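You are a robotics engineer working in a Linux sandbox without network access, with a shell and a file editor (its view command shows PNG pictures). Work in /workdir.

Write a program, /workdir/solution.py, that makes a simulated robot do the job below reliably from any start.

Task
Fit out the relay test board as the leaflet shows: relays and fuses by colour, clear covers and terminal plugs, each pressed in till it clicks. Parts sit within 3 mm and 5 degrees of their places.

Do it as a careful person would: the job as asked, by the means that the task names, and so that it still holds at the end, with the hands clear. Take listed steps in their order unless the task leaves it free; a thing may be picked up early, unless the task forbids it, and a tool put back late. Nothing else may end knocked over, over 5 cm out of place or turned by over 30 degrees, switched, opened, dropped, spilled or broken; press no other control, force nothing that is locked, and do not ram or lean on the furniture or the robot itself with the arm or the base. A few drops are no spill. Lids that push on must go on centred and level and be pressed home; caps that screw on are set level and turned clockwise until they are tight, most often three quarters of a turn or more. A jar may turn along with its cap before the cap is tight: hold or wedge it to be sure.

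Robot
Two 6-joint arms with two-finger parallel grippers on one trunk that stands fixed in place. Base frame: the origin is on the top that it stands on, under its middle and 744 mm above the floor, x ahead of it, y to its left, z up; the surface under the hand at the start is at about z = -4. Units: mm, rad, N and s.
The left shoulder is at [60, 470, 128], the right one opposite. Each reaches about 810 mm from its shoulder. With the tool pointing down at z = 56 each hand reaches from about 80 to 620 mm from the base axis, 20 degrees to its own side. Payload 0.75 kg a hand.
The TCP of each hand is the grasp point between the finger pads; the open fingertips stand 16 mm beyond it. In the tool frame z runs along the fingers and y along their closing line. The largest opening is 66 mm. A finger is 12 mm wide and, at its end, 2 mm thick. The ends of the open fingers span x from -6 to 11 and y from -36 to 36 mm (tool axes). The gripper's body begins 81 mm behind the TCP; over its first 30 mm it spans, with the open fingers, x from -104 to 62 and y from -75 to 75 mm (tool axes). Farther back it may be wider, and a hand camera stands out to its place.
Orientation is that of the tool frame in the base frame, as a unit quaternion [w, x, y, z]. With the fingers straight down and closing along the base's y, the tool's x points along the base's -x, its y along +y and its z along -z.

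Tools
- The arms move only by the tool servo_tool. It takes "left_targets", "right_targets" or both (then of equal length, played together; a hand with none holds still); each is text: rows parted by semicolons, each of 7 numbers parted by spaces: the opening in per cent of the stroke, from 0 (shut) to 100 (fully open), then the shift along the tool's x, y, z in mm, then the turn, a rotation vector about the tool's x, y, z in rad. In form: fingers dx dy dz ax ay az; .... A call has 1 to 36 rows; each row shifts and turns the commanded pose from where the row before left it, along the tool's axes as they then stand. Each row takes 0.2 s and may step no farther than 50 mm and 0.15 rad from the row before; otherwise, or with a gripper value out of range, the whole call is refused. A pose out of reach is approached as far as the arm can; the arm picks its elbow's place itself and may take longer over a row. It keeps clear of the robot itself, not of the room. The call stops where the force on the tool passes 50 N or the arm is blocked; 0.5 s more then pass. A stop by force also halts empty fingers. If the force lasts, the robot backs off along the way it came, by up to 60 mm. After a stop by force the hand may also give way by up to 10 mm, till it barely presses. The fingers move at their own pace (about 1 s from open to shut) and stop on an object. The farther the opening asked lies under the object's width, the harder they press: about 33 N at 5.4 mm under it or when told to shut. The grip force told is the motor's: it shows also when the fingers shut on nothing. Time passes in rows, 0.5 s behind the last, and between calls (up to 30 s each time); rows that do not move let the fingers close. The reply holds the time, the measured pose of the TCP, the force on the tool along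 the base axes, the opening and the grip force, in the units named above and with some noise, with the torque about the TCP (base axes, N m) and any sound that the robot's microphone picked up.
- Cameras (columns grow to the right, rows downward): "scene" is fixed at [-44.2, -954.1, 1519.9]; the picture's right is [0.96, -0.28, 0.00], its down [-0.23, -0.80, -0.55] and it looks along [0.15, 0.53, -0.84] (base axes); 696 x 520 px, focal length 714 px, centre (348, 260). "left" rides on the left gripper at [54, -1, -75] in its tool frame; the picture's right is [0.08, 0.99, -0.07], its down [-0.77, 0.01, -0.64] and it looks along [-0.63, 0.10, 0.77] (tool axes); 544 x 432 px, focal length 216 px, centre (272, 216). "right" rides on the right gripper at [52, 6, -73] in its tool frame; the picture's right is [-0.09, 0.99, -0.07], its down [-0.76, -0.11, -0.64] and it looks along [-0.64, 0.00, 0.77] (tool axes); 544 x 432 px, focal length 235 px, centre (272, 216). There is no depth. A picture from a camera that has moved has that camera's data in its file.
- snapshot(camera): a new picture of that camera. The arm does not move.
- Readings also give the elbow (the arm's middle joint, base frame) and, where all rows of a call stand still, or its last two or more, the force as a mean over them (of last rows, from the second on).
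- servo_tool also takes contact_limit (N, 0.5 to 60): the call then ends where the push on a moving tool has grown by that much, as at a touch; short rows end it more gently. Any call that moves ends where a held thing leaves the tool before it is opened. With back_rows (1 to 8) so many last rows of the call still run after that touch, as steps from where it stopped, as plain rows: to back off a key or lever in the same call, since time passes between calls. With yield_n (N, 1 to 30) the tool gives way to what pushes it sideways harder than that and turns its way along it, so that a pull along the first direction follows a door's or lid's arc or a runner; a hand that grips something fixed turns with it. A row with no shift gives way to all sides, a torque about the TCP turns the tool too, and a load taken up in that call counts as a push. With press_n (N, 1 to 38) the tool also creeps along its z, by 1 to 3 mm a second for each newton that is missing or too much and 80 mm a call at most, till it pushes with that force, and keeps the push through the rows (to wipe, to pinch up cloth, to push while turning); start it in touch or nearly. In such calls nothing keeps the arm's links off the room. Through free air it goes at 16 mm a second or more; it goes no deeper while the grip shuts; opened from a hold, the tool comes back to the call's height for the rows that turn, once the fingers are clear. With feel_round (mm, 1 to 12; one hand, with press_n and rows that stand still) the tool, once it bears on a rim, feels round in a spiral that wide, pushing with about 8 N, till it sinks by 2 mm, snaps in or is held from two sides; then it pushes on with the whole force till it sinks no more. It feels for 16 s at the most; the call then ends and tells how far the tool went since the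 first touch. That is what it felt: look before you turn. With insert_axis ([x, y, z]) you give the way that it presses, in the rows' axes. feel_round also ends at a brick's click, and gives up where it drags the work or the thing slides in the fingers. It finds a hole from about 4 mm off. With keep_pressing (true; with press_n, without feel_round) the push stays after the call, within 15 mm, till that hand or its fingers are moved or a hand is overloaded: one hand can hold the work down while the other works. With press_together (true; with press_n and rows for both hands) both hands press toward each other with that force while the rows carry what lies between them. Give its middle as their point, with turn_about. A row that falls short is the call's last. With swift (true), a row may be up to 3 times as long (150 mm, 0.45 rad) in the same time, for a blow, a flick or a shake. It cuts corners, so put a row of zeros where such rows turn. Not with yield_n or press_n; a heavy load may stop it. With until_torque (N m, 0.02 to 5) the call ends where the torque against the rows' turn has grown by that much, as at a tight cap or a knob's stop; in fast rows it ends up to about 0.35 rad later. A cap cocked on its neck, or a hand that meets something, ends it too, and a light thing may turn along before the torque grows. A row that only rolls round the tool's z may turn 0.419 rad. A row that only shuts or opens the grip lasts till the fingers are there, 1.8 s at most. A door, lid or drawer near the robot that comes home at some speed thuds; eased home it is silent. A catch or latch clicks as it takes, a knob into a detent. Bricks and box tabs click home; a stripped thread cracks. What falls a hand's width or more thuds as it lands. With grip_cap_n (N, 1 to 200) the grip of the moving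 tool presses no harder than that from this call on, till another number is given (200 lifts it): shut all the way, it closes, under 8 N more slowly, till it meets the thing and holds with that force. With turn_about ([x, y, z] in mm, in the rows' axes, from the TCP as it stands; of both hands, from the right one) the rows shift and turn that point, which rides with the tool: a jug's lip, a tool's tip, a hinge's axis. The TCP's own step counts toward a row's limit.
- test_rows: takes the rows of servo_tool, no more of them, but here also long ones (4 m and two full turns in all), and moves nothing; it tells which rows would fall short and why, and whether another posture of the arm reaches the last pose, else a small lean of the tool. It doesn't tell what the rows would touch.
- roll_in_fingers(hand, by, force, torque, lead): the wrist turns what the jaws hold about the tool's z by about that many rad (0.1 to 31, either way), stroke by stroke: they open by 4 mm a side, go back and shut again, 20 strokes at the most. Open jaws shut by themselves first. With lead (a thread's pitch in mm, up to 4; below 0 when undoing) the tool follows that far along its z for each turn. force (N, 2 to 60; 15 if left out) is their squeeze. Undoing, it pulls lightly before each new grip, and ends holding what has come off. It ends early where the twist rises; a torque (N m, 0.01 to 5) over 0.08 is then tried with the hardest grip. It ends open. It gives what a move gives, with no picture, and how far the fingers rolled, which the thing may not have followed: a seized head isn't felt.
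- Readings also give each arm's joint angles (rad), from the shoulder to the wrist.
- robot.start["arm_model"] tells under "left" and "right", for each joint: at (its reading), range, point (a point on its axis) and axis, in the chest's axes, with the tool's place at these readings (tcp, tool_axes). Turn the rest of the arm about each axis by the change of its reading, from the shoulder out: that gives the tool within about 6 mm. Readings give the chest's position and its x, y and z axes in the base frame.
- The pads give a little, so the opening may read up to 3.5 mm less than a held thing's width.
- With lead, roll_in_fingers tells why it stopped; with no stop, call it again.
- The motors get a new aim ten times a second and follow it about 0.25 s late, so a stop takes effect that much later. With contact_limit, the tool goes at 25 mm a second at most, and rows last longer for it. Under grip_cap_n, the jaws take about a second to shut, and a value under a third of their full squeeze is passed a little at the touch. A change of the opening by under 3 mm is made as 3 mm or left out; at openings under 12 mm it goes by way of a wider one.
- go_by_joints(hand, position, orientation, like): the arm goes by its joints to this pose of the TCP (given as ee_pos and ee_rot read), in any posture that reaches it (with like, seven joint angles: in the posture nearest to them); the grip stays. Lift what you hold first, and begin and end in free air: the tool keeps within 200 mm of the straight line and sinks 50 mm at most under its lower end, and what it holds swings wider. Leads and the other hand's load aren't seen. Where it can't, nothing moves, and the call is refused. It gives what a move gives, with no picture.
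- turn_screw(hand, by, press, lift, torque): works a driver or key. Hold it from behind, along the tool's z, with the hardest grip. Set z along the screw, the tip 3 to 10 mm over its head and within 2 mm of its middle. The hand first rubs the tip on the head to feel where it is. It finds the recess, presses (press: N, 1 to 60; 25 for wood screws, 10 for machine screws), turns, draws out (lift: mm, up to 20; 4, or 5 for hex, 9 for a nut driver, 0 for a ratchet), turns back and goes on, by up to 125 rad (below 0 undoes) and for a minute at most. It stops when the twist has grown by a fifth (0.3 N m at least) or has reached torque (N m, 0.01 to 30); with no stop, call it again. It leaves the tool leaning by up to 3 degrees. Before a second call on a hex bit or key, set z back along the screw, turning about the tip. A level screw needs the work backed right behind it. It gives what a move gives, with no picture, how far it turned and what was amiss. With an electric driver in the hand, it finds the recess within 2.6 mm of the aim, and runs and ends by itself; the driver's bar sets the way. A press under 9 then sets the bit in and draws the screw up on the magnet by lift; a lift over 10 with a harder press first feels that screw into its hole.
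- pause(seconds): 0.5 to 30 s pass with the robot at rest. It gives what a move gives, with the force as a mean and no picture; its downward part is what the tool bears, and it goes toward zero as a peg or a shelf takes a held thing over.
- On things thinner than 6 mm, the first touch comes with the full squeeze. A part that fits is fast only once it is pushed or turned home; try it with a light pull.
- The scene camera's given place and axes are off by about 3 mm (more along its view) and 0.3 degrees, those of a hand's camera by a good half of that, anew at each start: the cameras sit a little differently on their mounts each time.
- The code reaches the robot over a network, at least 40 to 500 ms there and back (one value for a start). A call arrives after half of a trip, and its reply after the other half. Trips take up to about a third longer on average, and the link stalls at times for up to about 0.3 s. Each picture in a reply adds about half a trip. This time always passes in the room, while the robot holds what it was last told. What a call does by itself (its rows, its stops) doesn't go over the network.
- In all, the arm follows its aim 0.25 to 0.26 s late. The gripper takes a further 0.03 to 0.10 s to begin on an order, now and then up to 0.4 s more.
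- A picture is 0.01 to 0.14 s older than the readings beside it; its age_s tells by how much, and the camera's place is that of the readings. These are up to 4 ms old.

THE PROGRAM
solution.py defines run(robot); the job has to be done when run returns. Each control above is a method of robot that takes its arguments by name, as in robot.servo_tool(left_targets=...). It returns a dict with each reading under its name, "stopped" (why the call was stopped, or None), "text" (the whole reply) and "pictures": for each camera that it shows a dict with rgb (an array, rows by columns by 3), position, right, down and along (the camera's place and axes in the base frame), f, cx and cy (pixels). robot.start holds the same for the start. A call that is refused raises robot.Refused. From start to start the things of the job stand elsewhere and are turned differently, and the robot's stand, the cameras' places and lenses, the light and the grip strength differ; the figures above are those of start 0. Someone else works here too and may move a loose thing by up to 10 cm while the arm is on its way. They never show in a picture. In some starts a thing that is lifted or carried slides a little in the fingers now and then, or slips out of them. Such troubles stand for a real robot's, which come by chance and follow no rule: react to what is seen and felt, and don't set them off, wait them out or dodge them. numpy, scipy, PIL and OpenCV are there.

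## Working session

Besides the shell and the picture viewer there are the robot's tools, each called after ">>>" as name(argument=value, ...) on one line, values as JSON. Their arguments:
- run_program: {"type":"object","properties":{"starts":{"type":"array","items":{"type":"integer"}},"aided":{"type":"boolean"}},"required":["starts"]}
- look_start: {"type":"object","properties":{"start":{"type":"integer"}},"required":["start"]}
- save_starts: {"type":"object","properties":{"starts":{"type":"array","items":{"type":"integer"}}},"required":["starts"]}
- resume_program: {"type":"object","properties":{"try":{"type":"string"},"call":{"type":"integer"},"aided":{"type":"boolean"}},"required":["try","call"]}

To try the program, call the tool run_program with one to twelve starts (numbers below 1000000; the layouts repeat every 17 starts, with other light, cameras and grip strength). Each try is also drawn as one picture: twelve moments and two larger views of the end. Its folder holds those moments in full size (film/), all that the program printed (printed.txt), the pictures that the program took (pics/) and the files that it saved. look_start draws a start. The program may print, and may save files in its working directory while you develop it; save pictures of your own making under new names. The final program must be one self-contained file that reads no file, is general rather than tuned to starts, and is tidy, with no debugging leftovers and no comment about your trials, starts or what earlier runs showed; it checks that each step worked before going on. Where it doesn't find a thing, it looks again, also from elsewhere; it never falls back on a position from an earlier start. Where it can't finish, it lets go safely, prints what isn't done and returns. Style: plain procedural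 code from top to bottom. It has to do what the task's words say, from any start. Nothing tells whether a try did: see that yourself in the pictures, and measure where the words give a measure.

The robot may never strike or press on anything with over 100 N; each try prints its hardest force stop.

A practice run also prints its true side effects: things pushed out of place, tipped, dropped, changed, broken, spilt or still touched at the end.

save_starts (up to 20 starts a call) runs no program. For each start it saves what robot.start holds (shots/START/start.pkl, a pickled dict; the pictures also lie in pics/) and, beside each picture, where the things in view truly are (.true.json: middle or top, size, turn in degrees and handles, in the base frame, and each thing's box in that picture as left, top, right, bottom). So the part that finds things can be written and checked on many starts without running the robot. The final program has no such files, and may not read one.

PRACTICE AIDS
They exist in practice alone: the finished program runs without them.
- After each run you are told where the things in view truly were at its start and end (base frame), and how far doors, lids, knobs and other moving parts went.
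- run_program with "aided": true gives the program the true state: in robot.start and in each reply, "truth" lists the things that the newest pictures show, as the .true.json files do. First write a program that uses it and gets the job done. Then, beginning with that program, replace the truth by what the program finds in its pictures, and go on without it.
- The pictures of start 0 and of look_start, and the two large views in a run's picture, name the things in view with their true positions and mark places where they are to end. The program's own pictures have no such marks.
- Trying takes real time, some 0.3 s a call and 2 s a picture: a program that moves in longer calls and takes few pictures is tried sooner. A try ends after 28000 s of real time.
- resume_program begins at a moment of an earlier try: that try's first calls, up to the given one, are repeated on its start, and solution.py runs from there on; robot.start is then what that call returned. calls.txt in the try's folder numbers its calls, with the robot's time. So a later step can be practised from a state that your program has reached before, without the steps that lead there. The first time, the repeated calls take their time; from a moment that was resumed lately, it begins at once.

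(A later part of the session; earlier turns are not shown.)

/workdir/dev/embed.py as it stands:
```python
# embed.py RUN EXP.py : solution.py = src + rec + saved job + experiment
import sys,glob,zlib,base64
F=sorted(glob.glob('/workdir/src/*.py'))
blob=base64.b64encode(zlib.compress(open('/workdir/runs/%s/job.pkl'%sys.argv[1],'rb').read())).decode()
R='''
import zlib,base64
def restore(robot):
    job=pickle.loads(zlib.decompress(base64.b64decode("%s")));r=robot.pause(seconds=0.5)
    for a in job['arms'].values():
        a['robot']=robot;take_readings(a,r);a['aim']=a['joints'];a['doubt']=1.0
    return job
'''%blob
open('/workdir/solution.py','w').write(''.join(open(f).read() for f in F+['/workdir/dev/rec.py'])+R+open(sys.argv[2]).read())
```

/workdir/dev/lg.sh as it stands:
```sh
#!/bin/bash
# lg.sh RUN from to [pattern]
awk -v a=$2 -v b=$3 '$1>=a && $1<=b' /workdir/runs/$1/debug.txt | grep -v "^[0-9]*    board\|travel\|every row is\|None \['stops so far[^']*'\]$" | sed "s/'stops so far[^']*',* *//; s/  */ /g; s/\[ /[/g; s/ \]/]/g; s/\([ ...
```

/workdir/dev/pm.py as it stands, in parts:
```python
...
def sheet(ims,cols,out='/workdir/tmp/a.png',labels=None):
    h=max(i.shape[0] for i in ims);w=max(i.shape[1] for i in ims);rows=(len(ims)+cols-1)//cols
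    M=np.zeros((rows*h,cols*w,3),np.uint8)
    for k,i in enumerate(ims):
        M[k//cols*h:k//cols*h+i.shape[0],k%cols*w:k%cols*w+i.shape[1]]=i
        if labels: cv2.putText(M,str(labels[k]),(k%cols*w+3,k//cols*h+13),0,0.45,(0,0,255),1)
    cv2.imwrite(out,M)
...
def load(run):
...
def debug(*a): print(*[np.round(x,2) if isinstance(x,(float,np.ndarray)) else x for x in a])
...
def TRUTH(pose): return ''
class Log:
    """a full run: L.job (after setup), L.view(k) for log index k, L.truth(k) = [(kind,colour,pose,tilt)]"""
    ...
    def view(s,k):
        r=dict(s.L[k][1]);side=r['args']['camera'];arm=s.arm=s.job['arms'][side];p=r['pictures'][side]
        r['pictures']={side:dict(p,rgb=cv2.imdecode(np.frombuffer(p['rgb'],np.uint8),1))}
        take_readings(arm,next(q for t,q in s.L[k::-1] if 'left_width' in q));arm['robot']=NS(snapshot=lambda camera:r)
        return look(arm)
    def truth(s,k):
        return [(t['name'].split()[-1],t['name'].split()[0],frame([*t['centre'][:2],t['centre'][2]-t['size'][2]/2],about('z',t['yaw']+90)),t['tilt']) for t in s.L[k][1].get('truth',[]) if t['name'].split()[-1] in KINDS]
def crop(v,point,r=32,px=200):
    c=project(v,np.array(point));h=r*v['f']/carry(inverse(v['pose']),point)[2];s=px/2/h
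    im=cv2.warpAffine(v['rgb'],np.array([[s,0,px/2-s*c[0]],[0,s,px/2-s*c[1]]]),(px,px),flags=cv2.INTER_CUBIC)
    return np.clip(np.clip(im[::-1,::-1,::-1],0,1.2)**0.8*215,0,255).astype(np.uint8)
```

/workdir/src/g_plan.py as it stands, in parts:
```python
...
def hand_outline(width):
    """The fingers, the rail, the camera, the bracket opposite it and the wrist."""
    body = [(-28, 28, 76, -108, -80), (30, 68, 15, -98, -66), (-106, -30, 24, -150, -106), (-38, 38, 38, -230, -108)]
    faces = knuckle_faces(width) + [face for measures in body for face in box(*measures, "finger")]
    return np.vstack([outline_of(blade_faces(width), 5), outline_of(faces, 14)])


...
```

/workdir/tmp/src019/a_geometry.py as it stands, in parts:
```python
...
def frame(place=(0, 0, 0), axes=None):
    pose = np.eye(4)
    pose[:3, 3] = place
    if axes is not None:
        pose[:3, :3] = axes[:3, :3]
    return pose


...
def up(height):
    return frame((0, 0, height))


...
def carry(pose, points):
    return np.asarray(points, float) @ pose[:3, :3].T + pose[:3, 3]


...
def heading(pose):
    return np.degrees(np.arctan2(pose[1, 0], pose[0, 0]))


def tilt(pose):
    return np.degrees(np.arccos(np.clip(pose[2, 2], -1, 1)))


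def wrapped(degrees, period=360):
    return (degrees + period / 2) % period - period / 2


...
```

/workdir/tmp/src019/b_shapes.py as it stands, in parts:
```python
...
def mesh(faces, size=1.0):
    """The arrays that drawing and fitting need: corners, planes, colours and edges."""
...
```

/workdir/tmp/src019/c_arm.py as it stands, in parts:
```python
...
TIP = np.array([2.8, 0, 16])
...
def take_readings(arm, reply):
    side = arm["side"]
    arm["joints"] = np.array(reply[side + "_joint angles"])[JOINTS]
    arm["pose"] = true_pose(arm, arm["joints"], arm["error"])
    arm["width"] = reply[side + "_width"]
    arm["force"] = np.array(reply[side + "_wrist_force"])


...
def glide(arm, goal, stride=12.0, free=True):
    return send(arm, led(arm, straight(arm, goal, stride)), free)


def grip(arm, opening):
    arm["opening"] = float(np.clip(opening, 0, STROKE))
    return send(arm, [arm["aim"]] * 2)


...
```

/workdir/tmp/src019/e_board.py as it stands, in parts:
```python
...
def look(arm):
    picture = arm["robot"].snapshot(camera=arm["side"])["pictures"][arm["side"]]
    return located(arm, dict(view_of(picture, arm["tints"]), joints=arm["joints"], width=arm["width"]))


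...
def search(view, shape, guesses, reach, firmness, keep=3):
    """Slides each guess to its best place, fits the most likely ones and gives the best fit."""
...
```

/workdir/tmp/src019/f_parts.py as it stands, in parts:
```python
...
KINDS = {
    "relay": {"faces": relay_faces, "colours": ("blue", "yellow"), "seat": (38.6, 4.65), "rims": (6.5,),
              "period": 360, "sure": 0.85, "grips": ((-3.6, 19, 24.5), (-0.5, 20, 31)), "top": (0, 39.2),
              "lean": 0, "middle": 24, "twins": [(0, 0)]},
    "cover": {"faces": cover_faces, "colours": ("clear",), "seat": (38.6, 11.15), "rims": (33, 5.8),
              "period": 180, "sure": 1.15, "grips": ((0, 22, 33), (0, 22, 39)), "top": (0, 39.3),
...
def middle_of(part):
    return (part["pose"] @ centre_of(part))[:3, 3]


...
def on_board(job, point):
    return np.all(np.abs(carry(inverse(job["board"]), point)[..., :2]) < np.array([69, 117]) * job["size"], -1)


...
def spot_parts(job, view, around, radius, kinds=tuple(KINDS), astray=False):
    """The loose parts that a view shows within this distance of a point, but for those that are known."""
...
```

```bash
cd /workdir && cat > tmp/s5.py <<'E'
import re,glob,numpy as np,sys
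vec=lambda s:np.array(s.split(),float)
for d in sorted(glob.glob('/workdir/runs/'+sys.argv[1]+'_start*')):
    out=[];kind=None;cur=None
    for l in open(d+'/debug.txt'):
        w=l.split();B=re.findall(r'\[([-\d. ]+)\]',l)
        if w[1]=='===': kind=w[4];name=w[5];cur=None;out.append('|'+name) if kind==sys.argv[2] else 0
        if kind!=sys.argv[2]: continue
        if w[1]=='gauge': o=vec(B[0]);cur=None
        if w[1]=='press':
            F=vec(B[0]);s='%s(%.1f,%.1f,%.1f)%d%s'%('P' if float(w[-1])<3 else '',*o[:3],max(F[2],cur or 0),'+' if w[-2]=='True' else '')
            if cur is None: out.append(s)
            else: out[-1]=s
            cur=max(F[2],cur or 0)
            if float(w[-1])<3 and not out[-1].startswith('P'): pass
    print(d[15:].replace('_start',':'),re.sub(r'( \|\d)+(?= \||$)','',' '.join(out))[:250])
E
python tmp/s5.py '020' relay; python tmp/s5.py '018' relay; python - <<'E'
import pickle,numpy as np
np.set_printoptions(suppress=True,precision=1)
for run,a,b in (('020_start19',111,122),('020_start37',194,204)):
    L=pickle.load(open('/workdir/runs/%s/log.pkl'%run,'rb'))
    for k in range(a,b):
        t,r=L[k]
        if 'left_ee_pos' in r: print(k,r['left_ee_pos'],r['left_wrist_force'],r['left_width'],[l for l in r['text'].split('\n') if 'heard' in l])
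E
```

```text
20:19 |4 (-0.1,-0.0,6.1)28+ |1 (-0.2,-1.7,5.0)28 (-0.1,-1.6,4.9)31 P(-0.2,-1.4,4.3)0 |3 (-0.2,-1.2,5.0)27+ |2 (-0.3,-0.5,5.9)30+
20:20 |4 (-0.5,-1.3,4.6)31 P(0.7,-0.5,-1.0)28+ |1 (-0.4,-1.0,4.8)22+ |3 (-0.3,-1.7,5.2)30+ |2 (0.2,0.0,5.4)25+
20:23 |4 (-0.0,-0.0,4.0)26+ |1 (-0.2,-1.8,5.2)30 P(-0.1,-0.9,3.8)27+ |3 (-0.0,-1.5,5.1)30 P(-0.0,-0.9,3.9)26+ |2 (-0.2,-0.9,4.9)25+
20:28 |4 (0.9,-1.6,5.9)26+ |1 (-0.3,-0.6,5.5)31+ |3 (-0.1,0.0,5.2)25+ |2 (-0.3,-0.1,5.3)15+
20:29 |4 (-0.3,-0.9,5.8)30 (-0.1,-1.2,4.7)40 (-0.0,-1.2,5.5)28 |4 (-0.3,-0.2,6.0)30 P(-0.3,0.3,0.9)3+ |1 (-0.3,-1.5,5.5)37 (-0.3,-1.6,5.4)27 P(-0.2,-1.6,4.8)4 |1 (-0.4,-0.9,5.8)32 (-0.4,-0.8,5.6)27 P(-0.3,-0.7,4.5)28+ |3 (-0.3,-0.3,5.3)27+ |2 (-0.2,1.0,5.9
20:32 |1 (-0.4,0.7,4.5)36+ |4 (-0.2,1.4,5.0)16+ |2 (-0.3,0.8,4.3)15+ |3 (0.3,1.7,5.7)17+
20:33 |4 (-0.4,-1.3,5.7)34+ |1 (0.0,-0.4,4.9)18+ |3 (-1.3,-0.4,3.3)15+ |2 (0.1,-0.9,3.6)15+
20:35 |4 (-0.1,-0.5,5.0)24+ |3 (-0.1,-0.0,3.8)12+ |1 (-0.1,1.1,4.6)16+ |2 (-0.2,-0.5,4.2)15+
20:36 |4 (-0.2,-0.4,6.2)30+ |1 (-0.3,-0.9,4.0)31 P(-0.1,-0.9,0.6)15+ |3 (-0.2,0.2,5.5)27+ |2 (-0.3,-1.1,4.5)27 P(-0.4,-0.9,3.7)31+
20:37 |4 |4 (-0.4,-1.0,5.0)29 P(-0.3,-0.7,3.2)24+ |1 (-0.2,0.2,5.2)24+ |3 (-0.3,-1.2,4.8)31+ |2 (0.7,-0.6,4.8)31 (0.9,-0.6,4.9)29 P(0.9,-1.7,4.7)2 |3 (0.2,-0.3,4.8)30+ |2 P(-0.3,0.1,5.5)43 |3 (0.2,0.2,6.0)29+
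20:41 |1 (-0.3,-0.0,4.3)29+ |4 (-0.1,1.4,5.1)30 P(-0.1,0.7,4.0)31+ |2 (-0.3,1.5,5.5)33+ |3 (0.9,-0.9,4.8)24+
20:49 |1 (-0.2,1.4,5.1)28 P(0.0,0.8,3.1)25+ |4 (-0.3,0.9,5.0)28 P(-0.2,1.1,4.0)29+ |2 (-0.4,0.5,5.8)31 P(-0.4,0.6,3.5)28+ |3 (-1.3,0.6,5.0)24+
18:17 |4 (1.0,-1.2,5.1)27 P(0.9,-0.6,3.4)30+ |1 (-0.0,-0.8,4.5)24+ |3 (-0.3,0.6,5.5)19+ |2 (-0.2,0.2,4.7)14+
18:18 |4 (-0.2,-0.4,4.9)32+ |1 (0.2,-1.6,5.3)22+ |3 (-0.2,-0.1,6.0)20 P(-0.0,-0.5,1.1)13+ |2 (-0.3,-0.2,5.2)26 P(-0.2,-0.7,1.4)16+
18:19 |4 (-0.3,-0.0,4.6)24+ |1 (-0.2,-1.0,5.0)29+ |3 (-0.3,0.1,5.1)28+ |2 (-0.3,-0.7,5.5)27+
18:20 |4 (0.2,-0.0,5.3)23 |1 (-0.2,-0.3,4.3)22+ |3 (-0.1,-1.1,5.3)27+ |2 (1.3,0.7,4.7)29 (0.6,0.3,4.8)34 P(1.4,-1.1,4.4)47 |2 (-0.4,-1.3,5.0)23+
18:21 |4 |4 (-0.1,1.5,5.0)29+ |1 (-0.2,-0.8,5.4)26+ |3 (-0.3,-1.0,4.7)25+ |2 (-0.3,-1.5,4.8)23+
18:23 |4 (0.3,-0.2,6.2)24+ |1 (-0.1,-0.4,5.5)33+ |3 (0.1,-1.8,5.8)26+ |2 (-0.3,-1.5,6.0)21+
18:24 |1 (-0.3,1.3,5.2)21+ |4 (-0.3,1.5,5.7)17+ |2 (-0.4,1.3,5.1)19+ |3 (0.0,1.4,5.5)23+
18:27 |4 (0.5,-0.8,4.8)25+ |1 (-0.6,-0.8,3.8)28 P(-0.6,-0.8,2.4)34+ |3 (0.2,-0.7,5.9)28+ |2 (-0.1,-1.1,5.0)26+
18:3 |4 (-0.3,-0.7,4.7)26+ |1 (-0.1,-1.2,4.5)26+ |3 (-0.2,0.1,5.2)28+ |2 (-1.0,-1.4,3.8)27+
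18:31 |4 (-0.3,1.1,4.3)15+ |1 (-0.2,-0.4,5.0)17+ |3 (0.7,0.1,4.0)20+ |2 (-0.2,-1.4,5.5)18+
18:32 |1 |1 (-0.2,0.6,5.3)24+ |4 (-0.2,1.0,4.8)13+ |2 (-0.2,0.3,4.9)16+ |3 (-0.2,0.5,4.2)15+
18:7 |1 (-0.3,-0.5,5.9)23+ |4 (-0.4,1.4,5.9)27 (-0.5,1.1,5.8)27+ |2 (-0.4,1.3,5.0)27 P(-0.3,0.8,4.0)28+ |3 (-1.3,0.6,4.8)28+
111 [306.3, 84.4, 57.7] [-1.4, 3.6, 31.4] 19.0 []
112 [306.5, 84.6, 57.7] [-3.9, 3.0, 1.5] 19.0 []
114 [306.5, 84.6, 57.9] [-2.8, 3.8, -0.6] 19.0 []
115 [306.8, 84.7, 57.9] [-2.9, 4.2, -2.1] 35.0 []
116 [307.3, 84.4, 121.2] [1.0, -0.9, -5.7] 35.0 []
117 [307.2, 84.4, 121.3] [0.2, -1.4, -4.9] 0.0 []
118 [310.5, 86.0, 83.9] [0.7, -2.2, 4.0] 0.0 []
119 [310.7, 85.1, 83.3] [-3.8, 7.0, 1.2] 0.0 []
120 [310.4, 85.7, 75.2] [0.9, -1.1, 4.3] 0.0 []
121 [309.2, 87.1, 64.0] [-2.7, 4.7, 0.3] 0.0 []
194 [316.8, 79.1, 53.1] [-2.8, 3.1, 29.3] 18.9 []
195 [317.0, 79.6, 53.3] [-2.4, 3.2, -0.5] 18.9 []
197 [316.6, 79.2, 53.3] [0.3, -0.2, -2.3] 18.9 []
198 [316.8, 79.2, 53.9] [0.5, -2.1, -1.2] 35.8 []
199 [317.2, 78.7, 117.0] [0.7, -1.8, -4.7] 35.8 []
200 [317.2, 78.9, 117.7] [1.3, -2.7, -5.0] 0.0 []
201 [321.2, 79.6, 79.1] [0.7, -0.7, 4.5] 0.0 []
202 [321.7, 79.5, 68.5] [1.1, -0.9, 3.6] 0.0 []
203 [319.8, 81.1, 65.6] [1.7, -3.5, 2.4] 0.0 []
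```

```bash
cd /workdir && sed -n 112,117p runs/020_start19/calls.txt | cut -c1-100; cat > tmp/x1.py <<'E'
def main(robot):
    job=restore(robot);arm=job['arms']['left'];arm['opening']=0;p=arm['pose']@frame(TIP)
    def show(tag): look(arm);print(tag,arm['pose'][:3,3],arm['force'],arm['width'],TRUTH(frame(p[:3,3]-(0,0,17))))
    show('start')
    for o in (18,22,26,35): grip(arm,o);show(o)
    for _ in range(4): glide(arm,up(7)@arm['pose'],8);show('up')
E
python dev/embed.py 020_start19 tmp/x1.py
```

```text
112 306.0 s servo_tool
113 306.4 s snapshot
114 308.4 s servo_tool
115 309.9 s servo_tool
116 312.7 s servo_tool
117 314.6 s servo_tool
```

>>> resume_program(try="020_start19", call=114, aided=true)

```text
start 19: the program ran to its end; ended at 327 s after 18 calls; force stops 0; side effects: the hand isn't clear of rb relay4; picture: runs/021_start19/film.png
truly, at the start (base frame, mm): blue relay middle [329.0, 369.0, 19.0], turned 166.0 degrees; yellow relay middle [320.0, 314.0, 19.0], turned 35.0 degrees; yellow relay middle [284.0, 256.0, 19.0], turned 10.0 degrees; blue relay middle [272.0, 209.0, 19.0], turned 156.0 degrees; relay cover middle [410.0, 368.0, 19.0], turned 100.0 degrees; relay cover middle [369.0, 312.0, 19.0], turned -81.0 degrees; relay cover middle [375.0, 253.0, 19.0], turned 98.0 degrees; relay cover middle [366.0, 185.0, 19.0], turned -60.0 degrees; red fuse middle [189.0, -188.0, 16.0], turned -73.0 degrees; red fuse middle [203.0, -236.0, 16.0], turned -73.0 degrees; blue fuse middle [174.0, -140.0, 16.0], turned -73.0 degrees; red fuse middle [218.0, -283.0, 16.0], turned -73.0 degrees; terminal plug middle [89.0, -167.0, 13.0], turned -73.0 degrees; terminal plug middle [104.0, -214.0, 13.0], turned -73.0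 degrees; terminal plug middle [140.0, -263.0, 12.0], turned -82.0 degrees; terminal plug middle [154.0, -302.0, 12.0], turned -66.0 degrees
truly, at the end (base frame, mm): blue relay middle [283.0, -58.0, 37.0], turned -99.0 degrees; yellow relay middle [320.0, 314.0, 19.0], turned 35.0 degrees; yellow relay middle [284.0, 256.0, 19.0], turned 10.0 degrees; blue relay middle [304.0, 91.0, 43.0], turned -101.0 degrees; relay cover middle [410.0, 368.0, 19.0], turned 100.0 degrees; relay cover middle [369.0, 312.0, 19.0], turned -81.0 degrees; relay cover middle [375.0, 253.0, 19.0], turned 98.0 degrees; relay cover middle [366.0, 185.0, 19.0], turned -60.0 degrees; red fuse middle [189.0, -188.0, 16.0], turned -73.0 degrees; red fuse middle [203.0, -236.0, 16.0], turned -73.0 degrees; blue fuse middle [174.0, -140.0, 16.0], turned -73.0 degrees; red fuse middle [218.0, -283.0, 16.0], turned -73.0 degrees; terminal plug middle [89.0, -167.0, 13.0], turned -73.0 degrees; terminal plug middle [104.0, -214.0, 13.0], turned -73.0 degrees; terminal plug middle [140.0, -263.0, 12.0], turned -82.0 degrees; terminal plug middle [154.0, -302.0, 12.0], turned -66.0 degrees
start [300.49  87.6   56.74] [-2.2  4.3 -0.4] 19.0 T:rel 307 90 41 y-9 t1
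18 [300.43  88.03  56.73] [-2.2  4.4 -1.1] 19.7 T:rel 307 90 41 y-9 t0
22 [300.28  87.94  56.73] [-2.4  2.8 -1.2] 21.8 T:rel 304 91 43 y-11 t0
26 [300.28  87.94  56.73] [-2.8  3.5 -2.4] 25.7 T:rel 304 91 43 y-11 t0
35 [300.43  88.03  56.73] [-2.2  5.3 -2.2] 34.7 T:rel 304 91 43 y-11 t0
up [300.58  87.82  62.7 ] [ 0.  -1.4 -5.3] 34.7 T:rel 304 91 43 y-11 t0
up [300.75  87.24  71.17] [ 0.2 -1.4 -6.3] 34.7 T:rel 304 91 43 y-11 t0
up [300.73  87.31  78.11] [ 0.3 -0.3 -6. ] 34.7 T:rel 304 91 43 y-11 t0
up [300.23  88.13  85.58] [ 0.4 -0.8 -5.9] 34.7 T:rel 304 91 43 y-11 t0
```

```bash
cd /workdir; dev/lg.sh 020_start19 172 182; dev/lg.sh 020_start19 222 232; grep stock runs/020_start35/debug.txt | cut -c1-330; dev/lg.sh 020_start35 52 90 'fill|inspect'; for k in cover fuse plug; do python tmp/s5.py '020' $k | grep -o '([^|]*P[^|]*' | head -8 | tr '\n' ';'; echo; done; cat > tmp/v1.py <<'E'
exec(open('/workdir/dev/pm.py').read())
L=Log('020_start19');ims=[]
for k in [k for k in L.snaps if 166<k<180]:
    v=L.view(k);ims.append(crop(v,(141,75,10),40,300))
L=Log('020_start35')
for k in L.snaps[:6]:
    v=L.view(k);ims.append(crop(v,(240,300,15),130,300))
print([(t[1],t[2][:3,3]) for t in L.truth(L.snaps[5]) if t[0]=='relay'],[(p['colour'],middle_of(p),p['score']) for p in L.job['parts'] if p['kind']=='relay'])
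sheet(ims,3)
E
python tmp/v1.py
```

```text
172 inspect True ('blue', 0.4, 0.9, 124.8, 96.9) T:rel 146 76 9 y-55 t97
174 plan 23.82 ('left', (270, -45)) (9.7, 41.3) (14.0, 41.3) seat
177 near 0.47 0.99 [-1.3 -0.8 -0.3 -3.3 1.7 1.1] [1.8 -0.4 2.1] T:rel 146 76 9 y-55 t97
178 down [9.6 -9.2 21.4] [3.8 -0.2 42.2]
178 LOST [160.1 72.8 36.3]
182 look_for [160.1 72.8 22] [(array([143., 76., 8]), 0.4, 0.9, 97.2), (array([258., 44., 32]), 0.3, 0.8, 167.2), (array([247., 85., 54]), 0.4, 0.9, 168.9)]
222 inspect True ('blue', 0.4, 0.9, 124.7, 96.8) T:rel 146 76 9 y-55 t97
224 plan 23.78 ('left', (270, -45)) (9.7, 41.3) (14.0, 41.3) seat
227 near 0.45 0.97 [-1.6 -1.2 0.7 -4.6 3.2 1.3] [1.7 0.1 2.2] T:rel 146 76 9 y-55 t97
228 ! stopped in row 6 (left hand): the force on the tool passed its limit at 50 N (the readings are from after the stop); the commanded pose is now the measured one ['st
228 down [12.2 -8.3 28.1] [-0.1 -0.6 3.6]
228 LOST [162.7 73.6 42.4]
232 look_for [162.7 73.6 22] [(array([142., 76., 9]), 0.4, 0.9, 97.5), (array([254., 44., 35]), 0.3, 0.8, 166.4), (array([245., 85., 55]), 0.4, 0.8, 169.3), (array([282.,
27 stock 14 [('relay', 2, 1.17), ('relay', 1, 1.06), ('cover', 3, 1.78), ('cover', 4, 1.72), ('cover', 3, 1.77), ('cover', 3, 1.76), ('fuse', 4, 1.22), ('fuse', 4, 0.99), ('fuse', 3, 1.01), ('fuse', 2, 0.98), ('plug', 3, 1.31), ('plug', 2, 1.2), ('plug', 2, 1.19), ('plug', 2, 1.17)]
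52 stock 14 [('relay', 2, 1.09), ('relay', 1, 1.07), ('cover', 3, 1.83), ('cover', 3, 1.78), ('cover', 4, 1.71), ('cover', 2, 1.74), ('fuse', 4, 1.22), ('fuse', 4, 0.99), ('fuse', 3, 1.02), ('fuse', 2, 0.98), ('plug', 3, 1.31), ('plug', 2, 1.21), ('plug', 2, 1.19), ('plug', 2, 1.19)]
52 === fill blue relay 4 []
56 inspect False ('blue', 0.5, 1.0, -138.8, 0.2) T:rel 222 404 15 y-139 t0
79 === fill blue relay 1 []
82 inspect False ('yellow', 0.5, 0.9, 38.8, 0.6) T:rel 259 349 15 y38 t0
(-0.4,-0.2,1.5)29 P(-0.1,-0.1,-0.4)36 ;(-1.0,-0.4,1.5)27 P(0.6,0.1,-0.9)46 ;(0.4,-0.2,0.5)27 P(-0.2,-0.2,0.5)34+ ;
(0.0,1.1,8.4)28 P(-0.2,0.7,4.4)0 ;(0.1,1.0,7.7)27 P(0.0,0.7,3.6)33+;
(0.8,0.9,6.2)30 P(0.9,0.6,6.3)22+ ;(1.0,0.0,5.5)27 P(0.9,0.2,5.4)17+;(-0.0,-0.3,1.0)43+ P(-0.0,-0.2,3.5)36+ ;(0.0,-0.8,1.5)12 P(-0.3,-0.6,0.7)23+ ;
[('blue', array([222. , 404. ,  -4.5])), ('yellow', array([259. , 349. ,  -4.5])), ('yellow', array([236. , 282. ,  -4.5])), ('blue', array([208. , 235. ,  -4.5]))] [('blue', array([217.09, 404.5 ,  17.95]), 1.0860955089007314), ('yellow', array([252.7 , 351.83,  18.  ]), 1.0717121945531298)]
```

View /workdir/tmp/a.png

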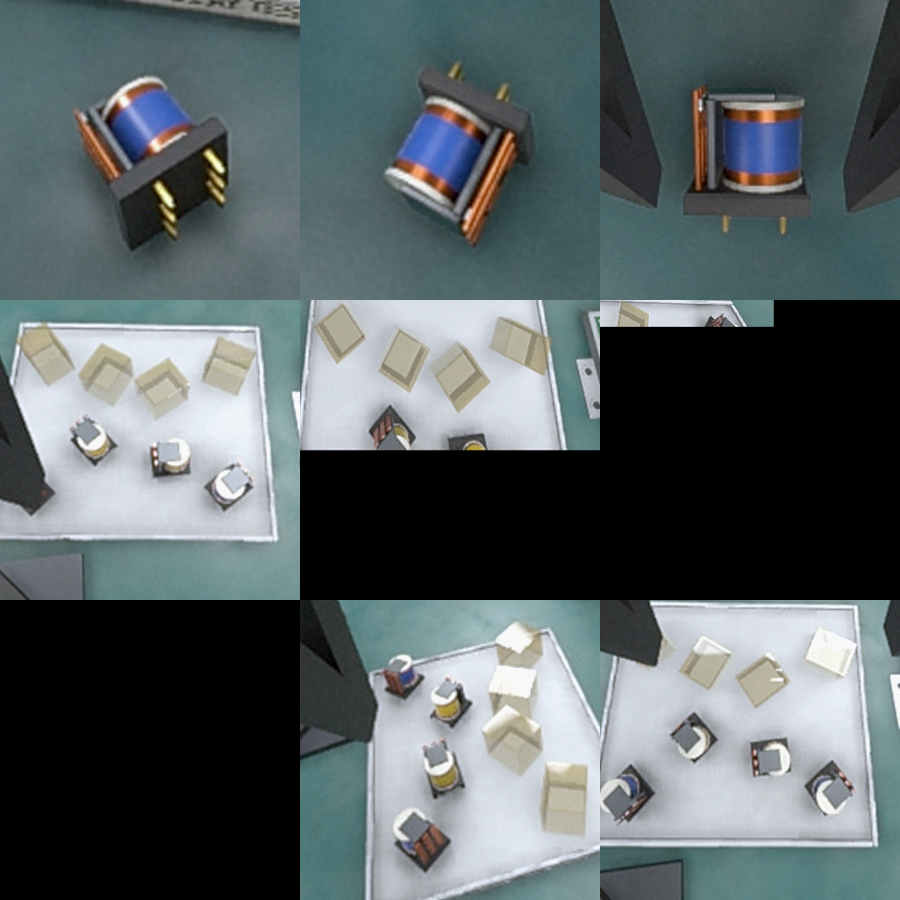

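```bash
cd /workdir && cat > tmp/v3.py <<'E'
exec(open('/workdir/dev/pm.py').read())
import glob
for d in sorted(glob.glob('runs/019_*')+glob.glob('runs/020_*')):
    if not re.search(r'down \[[^\]]* [12]\d\.\d?\s*\]',open(d+'/debug.txt').read()): continue
    L=Log(d[5:]);n=0;seen=set()
    for l in L.lines:
        w=l.split();k=int(w[0]);B=re.findall(r'\[([-\d. ]+)\]',l)
        if w[1]=='plan': side=w[3][2:-2];g=w[4]+w[5];c=w[2]
        if w[1]=='down' and float(B[0].split()[2])>8 and float(B[1].split()[2])>15 and g not in seen:
            seen.add(g);arm=L.job['arms'][side];take_readings(arm,L.L[k][1]);P=arm['pose'];H=hand_outline(40);H=H[H[:,2]<-60];Q=carry(P,H);i=Q[:,2].argmin()
            print(d[5:],k,g,c,'miss',B[0],'up in tool',P[2,:3],'tip',carry(P,TIP).round(),'lowest',H[i],Q[i].round(),'floor %.0f'%L.job['floor'],'board',L.job['board'][:2,3].round())
L=Log('020_start35');job=L.job;job['parts']=[]
_id=identify
def identify(job,views,point,kind,colour,astray,expected=False):
    KINDS['relay']['sure']=0;r=_id(job,views,point,kind,colour,astray,expected);print('   ',point,colour,r and (round(r['score'],2),middle_of(r).round()));return r if r and r['score']>.85 else None
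for k in [L.snaps[i] for i in (0,4,5)]+[82]: print(k);spot_parts(job,L.view(k),np.array([270,300]),300,['relay'])
print(job['arms']['left']['tints'])
E
python tmp/v3.py
```

```text
019_start26 170 (90,45)) 116.78 miss  5.8 -8.7 18.5 up in tool [-0.81  0.08 -0.58] tip [292. 237.  34.] lowest [ 68. -15. -66.] [315. 340.  27.] floor 4 board [271. -35.]
019_start26 724 (270,-45)) 89.83 miss  6.2 -0.9 11.5 up in tool [ 0.81 -0.01 -0.59] tip [316. 243.  24.] lowest [-106.   24. -106.] [337. 406.   8.] floor 4 board [271. -35.]
019_start27 245 (0,-90)) 87.02 miss  3.3 -4.3 18.9 up in tool [ 0.03  0.39 -0.92] tip [413.  41.  27.] lowest [ 26.  -44.  -61.3] [341.  57.  82.] floor 5 board [304. -70.]
019_start27 270 (0,-45)) 18.5 miss 10.3 -2.5 25.  up in tool [ 0.86  0.   -0.51] tip [426.  47.  36.] lowest [-106.  -24. -106.] [ 383. -110.    4.] floor 5 board [304. -70.]
019_start27 498 (180,90)) 38.73 miss  5.5 -8.9 13.2 up in tool [-0.23  0.   -0.97] tip [210. 179.  27.] lowest [ 68. -15. -66.] [153. 241.  91.] floor 5 board [304. -70.]
019_start27 1028 (0,-32)) 90.58 miss 11.   3.1 20.8 up in tool [ 0.83  0.01 -0.55] tip [448. -76.  28.] lowest [-106.  -24. -106.] [463.  87.   5.] floor 5 board [304. -70.]
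019_start27 1171 (0,0)) 58.83 miss -0.6  5.3 17.1 up in tool [-0.23  0.42 -0.88] tip [177.  10.  14.] lowest [ 26.  -44.  -61.3] [190. -70.  58.] floor 5 board [304. -70.]
019_start28 234 (0,45)) 128.47 miss  1.3 -3.  21.8 up in tool [-0.77  0.02 -0.63] tip [251. 152.  38.] lowest [ 68. -15. -66.] [348. 195.  40.] floor 2 board [271. -68.]
019_start28 577 (90,45)) 131.42 miss  1.7  3.6 18.6 up in tool [-0.67 -0.   -0.74] tip [ 325. -267.   34.] lowest [ 68.  15. -66.] [ 325. -162.   51.] floor 2 board [271. -68.]
019_start28 605 (270,45)) 131.54 miss  0.9  4.7 19.  up in tool [-0.67 -0.01 -0.75] tip [ 325. -266.   34.] lowest [ 68.  15. -66.] [ 323. -162.   52.] floor 2 board [271. -68.]
019_start29 167 (90,-45)) 43.85 miss -0.3  1.4 12.6 up in tool [ 0.81 -0.01 -0.58] tip [132. 257.  19.] lowest [-106.   24. -106.] [148.  94.   1.] floor 1 board [286.  44.]
020_start19 178 (270,-45)) 23.82 miss  9.6 -9.2 21.4 up in tool [ 0.83 -0.01 -0.56] tip [149.  63.  30.] lowest [-106.   24. -106.] [259. 185.   8.] floor 2 board [253.  21.]
4
12
    [250.   335.    21.77] yellow (1.03, array([253., 352.,  18.]))
    [230.   270.    21.77] yellow (0.92, array([230., 284.,  19.]))
    [220.   395.    21.77] blue (1.04, array([215., 408.,  18.]))
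    [205.   225.    21.77] blue (1.29, array([201., 237.,  17.]))
    [560.   230.    21.77] blue (0.59, array([554., 208.,  21.]))
14
    [225.   395.    21.77] blue (1.09, array([217., 404.,  18.]))
82
    [240.   340.    21.77] yellow (1.14, array([252., 349.,  21.]))
{'white': array([206.14, 200.25, 174.73], dtype=float32), 'bench': array([-0.23, -0.13], dtype=float32), 'blur': 0.87739444}
```

```bash
cd /workdir && python tmp/mk2.py 020 1 && cat > tmp/mk3.py <<'E'
import pickle,collections,numpy as np,os
os.makedirs('tmp/as',exist_ok=True);n=0;C=collections.Counter()
for f in ('tmp/astray0.pkl','tmp/astray1.pkl'):
    for d in pickle.load(open(f,'rb')):
        t=d['truth'];job=pickle.load(open('runs/%s/job.pkl'%d['run'],'rb'))
        for i,s in enumerate(job['seats']):
            p=(job['board']@s['place'])[:3,3]
            if t and s['kind']==d['kind'] and t['tilt']<5 and np.linalg.norm((t['centre']-p)[:2])<11 and abs((t['yaw']+90-np.degrees(np.arctan2(job['board'][1,0],job['board'][0,0]))+90)%180-90)<3: d['done'][i]=True;t=d['truth']=None
        key=(d['run'],d['kind'],(t['tilt']//3,tuple(np.round(np.array(t['centre'])/60))) if t else tuple(np.round(d['point'][:2]/90)))
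        C[key]+=1
        if C[key]<=(1 if d['kind']=='relay' or not t else 2): pickle.dump(d,open('tmp/as/%03d_%s.pkl'%(n,d['kind']),'wb'));n+=1
    os.remove(f)
print(n)
E
python tmp/mk3.py; cat > tmp/ev.py <<'E'
# ev.py TAG KINDS : astray identification on the cached set
exec(open('/workdir/dev/pm.py').read())
import glob,multiprocessing
cv2.setNumThreads(1)
def one(f):
    d=pickle.load(open(f,'rb'));job=pickle.load(open('/workdir/runs/%s/job.pkl'%d['run'],'rb'));t=time.time()
    job['shapes']={(k,c):mesh(f['faces'](c),job['size']) for k,f in KINDS.items() for c in f['colours']};job['parts']=[]
    for s,x in zip(job['seats'],d['done']): s['done']=x;s['shape']=job['shapes'][s['kind'],s['colour']]
    for v in d['views']: v['maps']=v['maps'].astype(np.float32)
    col=d['colour'] if d['colour'] in KINDS[d['kind']]['colours'] else KINDS[d['kind']]['colours'][0]
    sure=KINDS[d['kind']]['sure'];KINDS[d['kind']]['sure']=-9
    r=identify(job,d['views'],d['point'],d['kind'],col,True,True);KINDS[d['kind']]['sure']=sure
    return dict(f=f[7:10],kind=d['kind'],t=d['truth'] and d['truth']['tilt'],score=r['score'] if r else 0,tilt=tilt(r['pose']) if r else -99,pose=r and r['pose'],time=time.time()-t,board=on_board(job,d['point']),low=r and carry(r['pose'],r['shape']['corners'])[:,2].min()-job['floor'],yaw=r and d['truth'] and wrapped(heading(r['pose'])-d['truth']['yaw']-90,KINDS[d['kind']]['period']),extra=r and r.get('extra'))
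F=[f for f in sorted(glob.glob('tmp/as/*')) if f[11:-4] in sys.argv[2]]
with multiprocessing.Pool(2) as P: R=P.map(one,F,1)
pickle.dump(R,open('tmp/ev_%s.pkl'%sys.argv[1],'wb'))
for kind in KINDS:
    S=[r for r in R if r['kind']==kind]
    if not S: continue
    P=[r for r in S if r['t'] is not None];ok=lambda r:abs(r['tilt']-r['t'])<9 and (r['t']>6 or abs(r['yaw'])<10)
    print(kind,'%.0fs'%np.mean([r['time'] for r in S]),'ok %d/%d'%(sum(map(ok,P)),len(P)),'low ok',' '.join('%s:%.2f'%(r['f'],r['score']) for r in sorted(filter(ok,P),key=score_of)[:5]),'| ground',np.percentile([r['low'] for r in P if ok(r) and not r['board']],[0,10,50,90,100]))
    print('   bad',' '.join('%s%s:%d/%d %.2f'%(r['f'],'B'*int(r['board']),r['t'],r['tilt'],r['score']) for r in P if not ok(r)))
    print('   neg',' '.join('%s%s:%.2f'%(r['f'],'B'*int(r['board']),r['score']) for r in sorted((r for r in S if r['t'] is None),key=score_of)[::-1][:8]))
E
export OMP_NUM_THREADS=1 OPENBLAS_NUM_THREADS=1; time python tmp/ev.py base relay,cover,fuse,plug
```

```text
020_start19 20; 020_start23 2; 020_start29 11; 020_start35 16; 020_start37 15; 020_start49 2; 66
167
relay 6s ok 42/42 low ok 132:0.87 104:0.88 088:0.89 098:0.92 096:0.93 | ground [-19.65  -8.5    1.51   5.79   7.61]
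   bad 
   neg 159B:1.09 103B:0.94 161B:0.89 101B:0.89 107B:0.88 153B:0.85 139B:0.81 149B:0.81
cover 3s ok 13/21 low ok 019:1.43 067:1.53 066:1.57 020:1.62 165:1.63 | ground [-7.76 -4.55 -3.53 -2.17 -1.33]
   bad 044:154/89 1.73 045:154/89 1.75 046:180/90 1.68 047:180/90 1.69 050:180/0 1.61 051:180/0 1.59 055:180/91 1.71 056:180/2 1.68
   neg 049:1.72 048:1.64
fuse 4s ok 35/52 low ok 026:0.84 063:0.88 024:0.96 031:0.99 135:1.02 | ground [-12.1   -6.89  -2.     2.32   2.89]
   bad 003:88/107 0.59 007B:43/72 0.75 008B:43/33 0.98 016:88/102 1.19 023:88/68 1.35 025:0/15 0.96 059:88/104 0.73 062:88/73 1.37 085:88/157 0.94 112:88/74 1.48 113:88/74 1.47 115:88/144 1.07 117:180/95 0.86 118:88/150 0.91 122:180/90 1.04 140:88/101 1.33 155B:75/65 1.37
   neg 006:1.17 124:1.08 120:0.93 110:0.70 081:0.63 061:0.59 060:0.55 079:0.55
plug 4s ok 9/11 low ok 040:0.87 036:0.90 143:0.93 142:0.94 039:0.95 | ground [-3.65 -1.99  2.3   3.15  3.61]
   bad 125:90/9 0.89 127:90/8 0.86
   neg 130:1.03 043:1.00 042:0.94 069B:0.93 041:0.77 126:0.75 070:0.69 128:0.61
real	6m29.486s
user	11m56.171s
sys	0m0.750s
```

```bash
cd /workdir; cat > tmp/va.py <<'E'
exec(open('/workdir/dev/pm.py').read())
import glob
ims=[];lab=[]
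for i in sys.argv[1:]:
    d=pickle.load(open(glob.glob('tmp/as/%s_*'%i)[0],'rb'))
    for v in d['views']: ims.append(crop(v,d['point'],38,130));lab.append('%s %s'%(i,d['truth'] and d['truth']['tilt']))
sheet(ims,8,labels=lab)
E
python tmp/va.py 044 046 050 055 019 067 165 020 006 124 120 085 115 117 122 003 125 127 130 043
```

```text
(no output)
```

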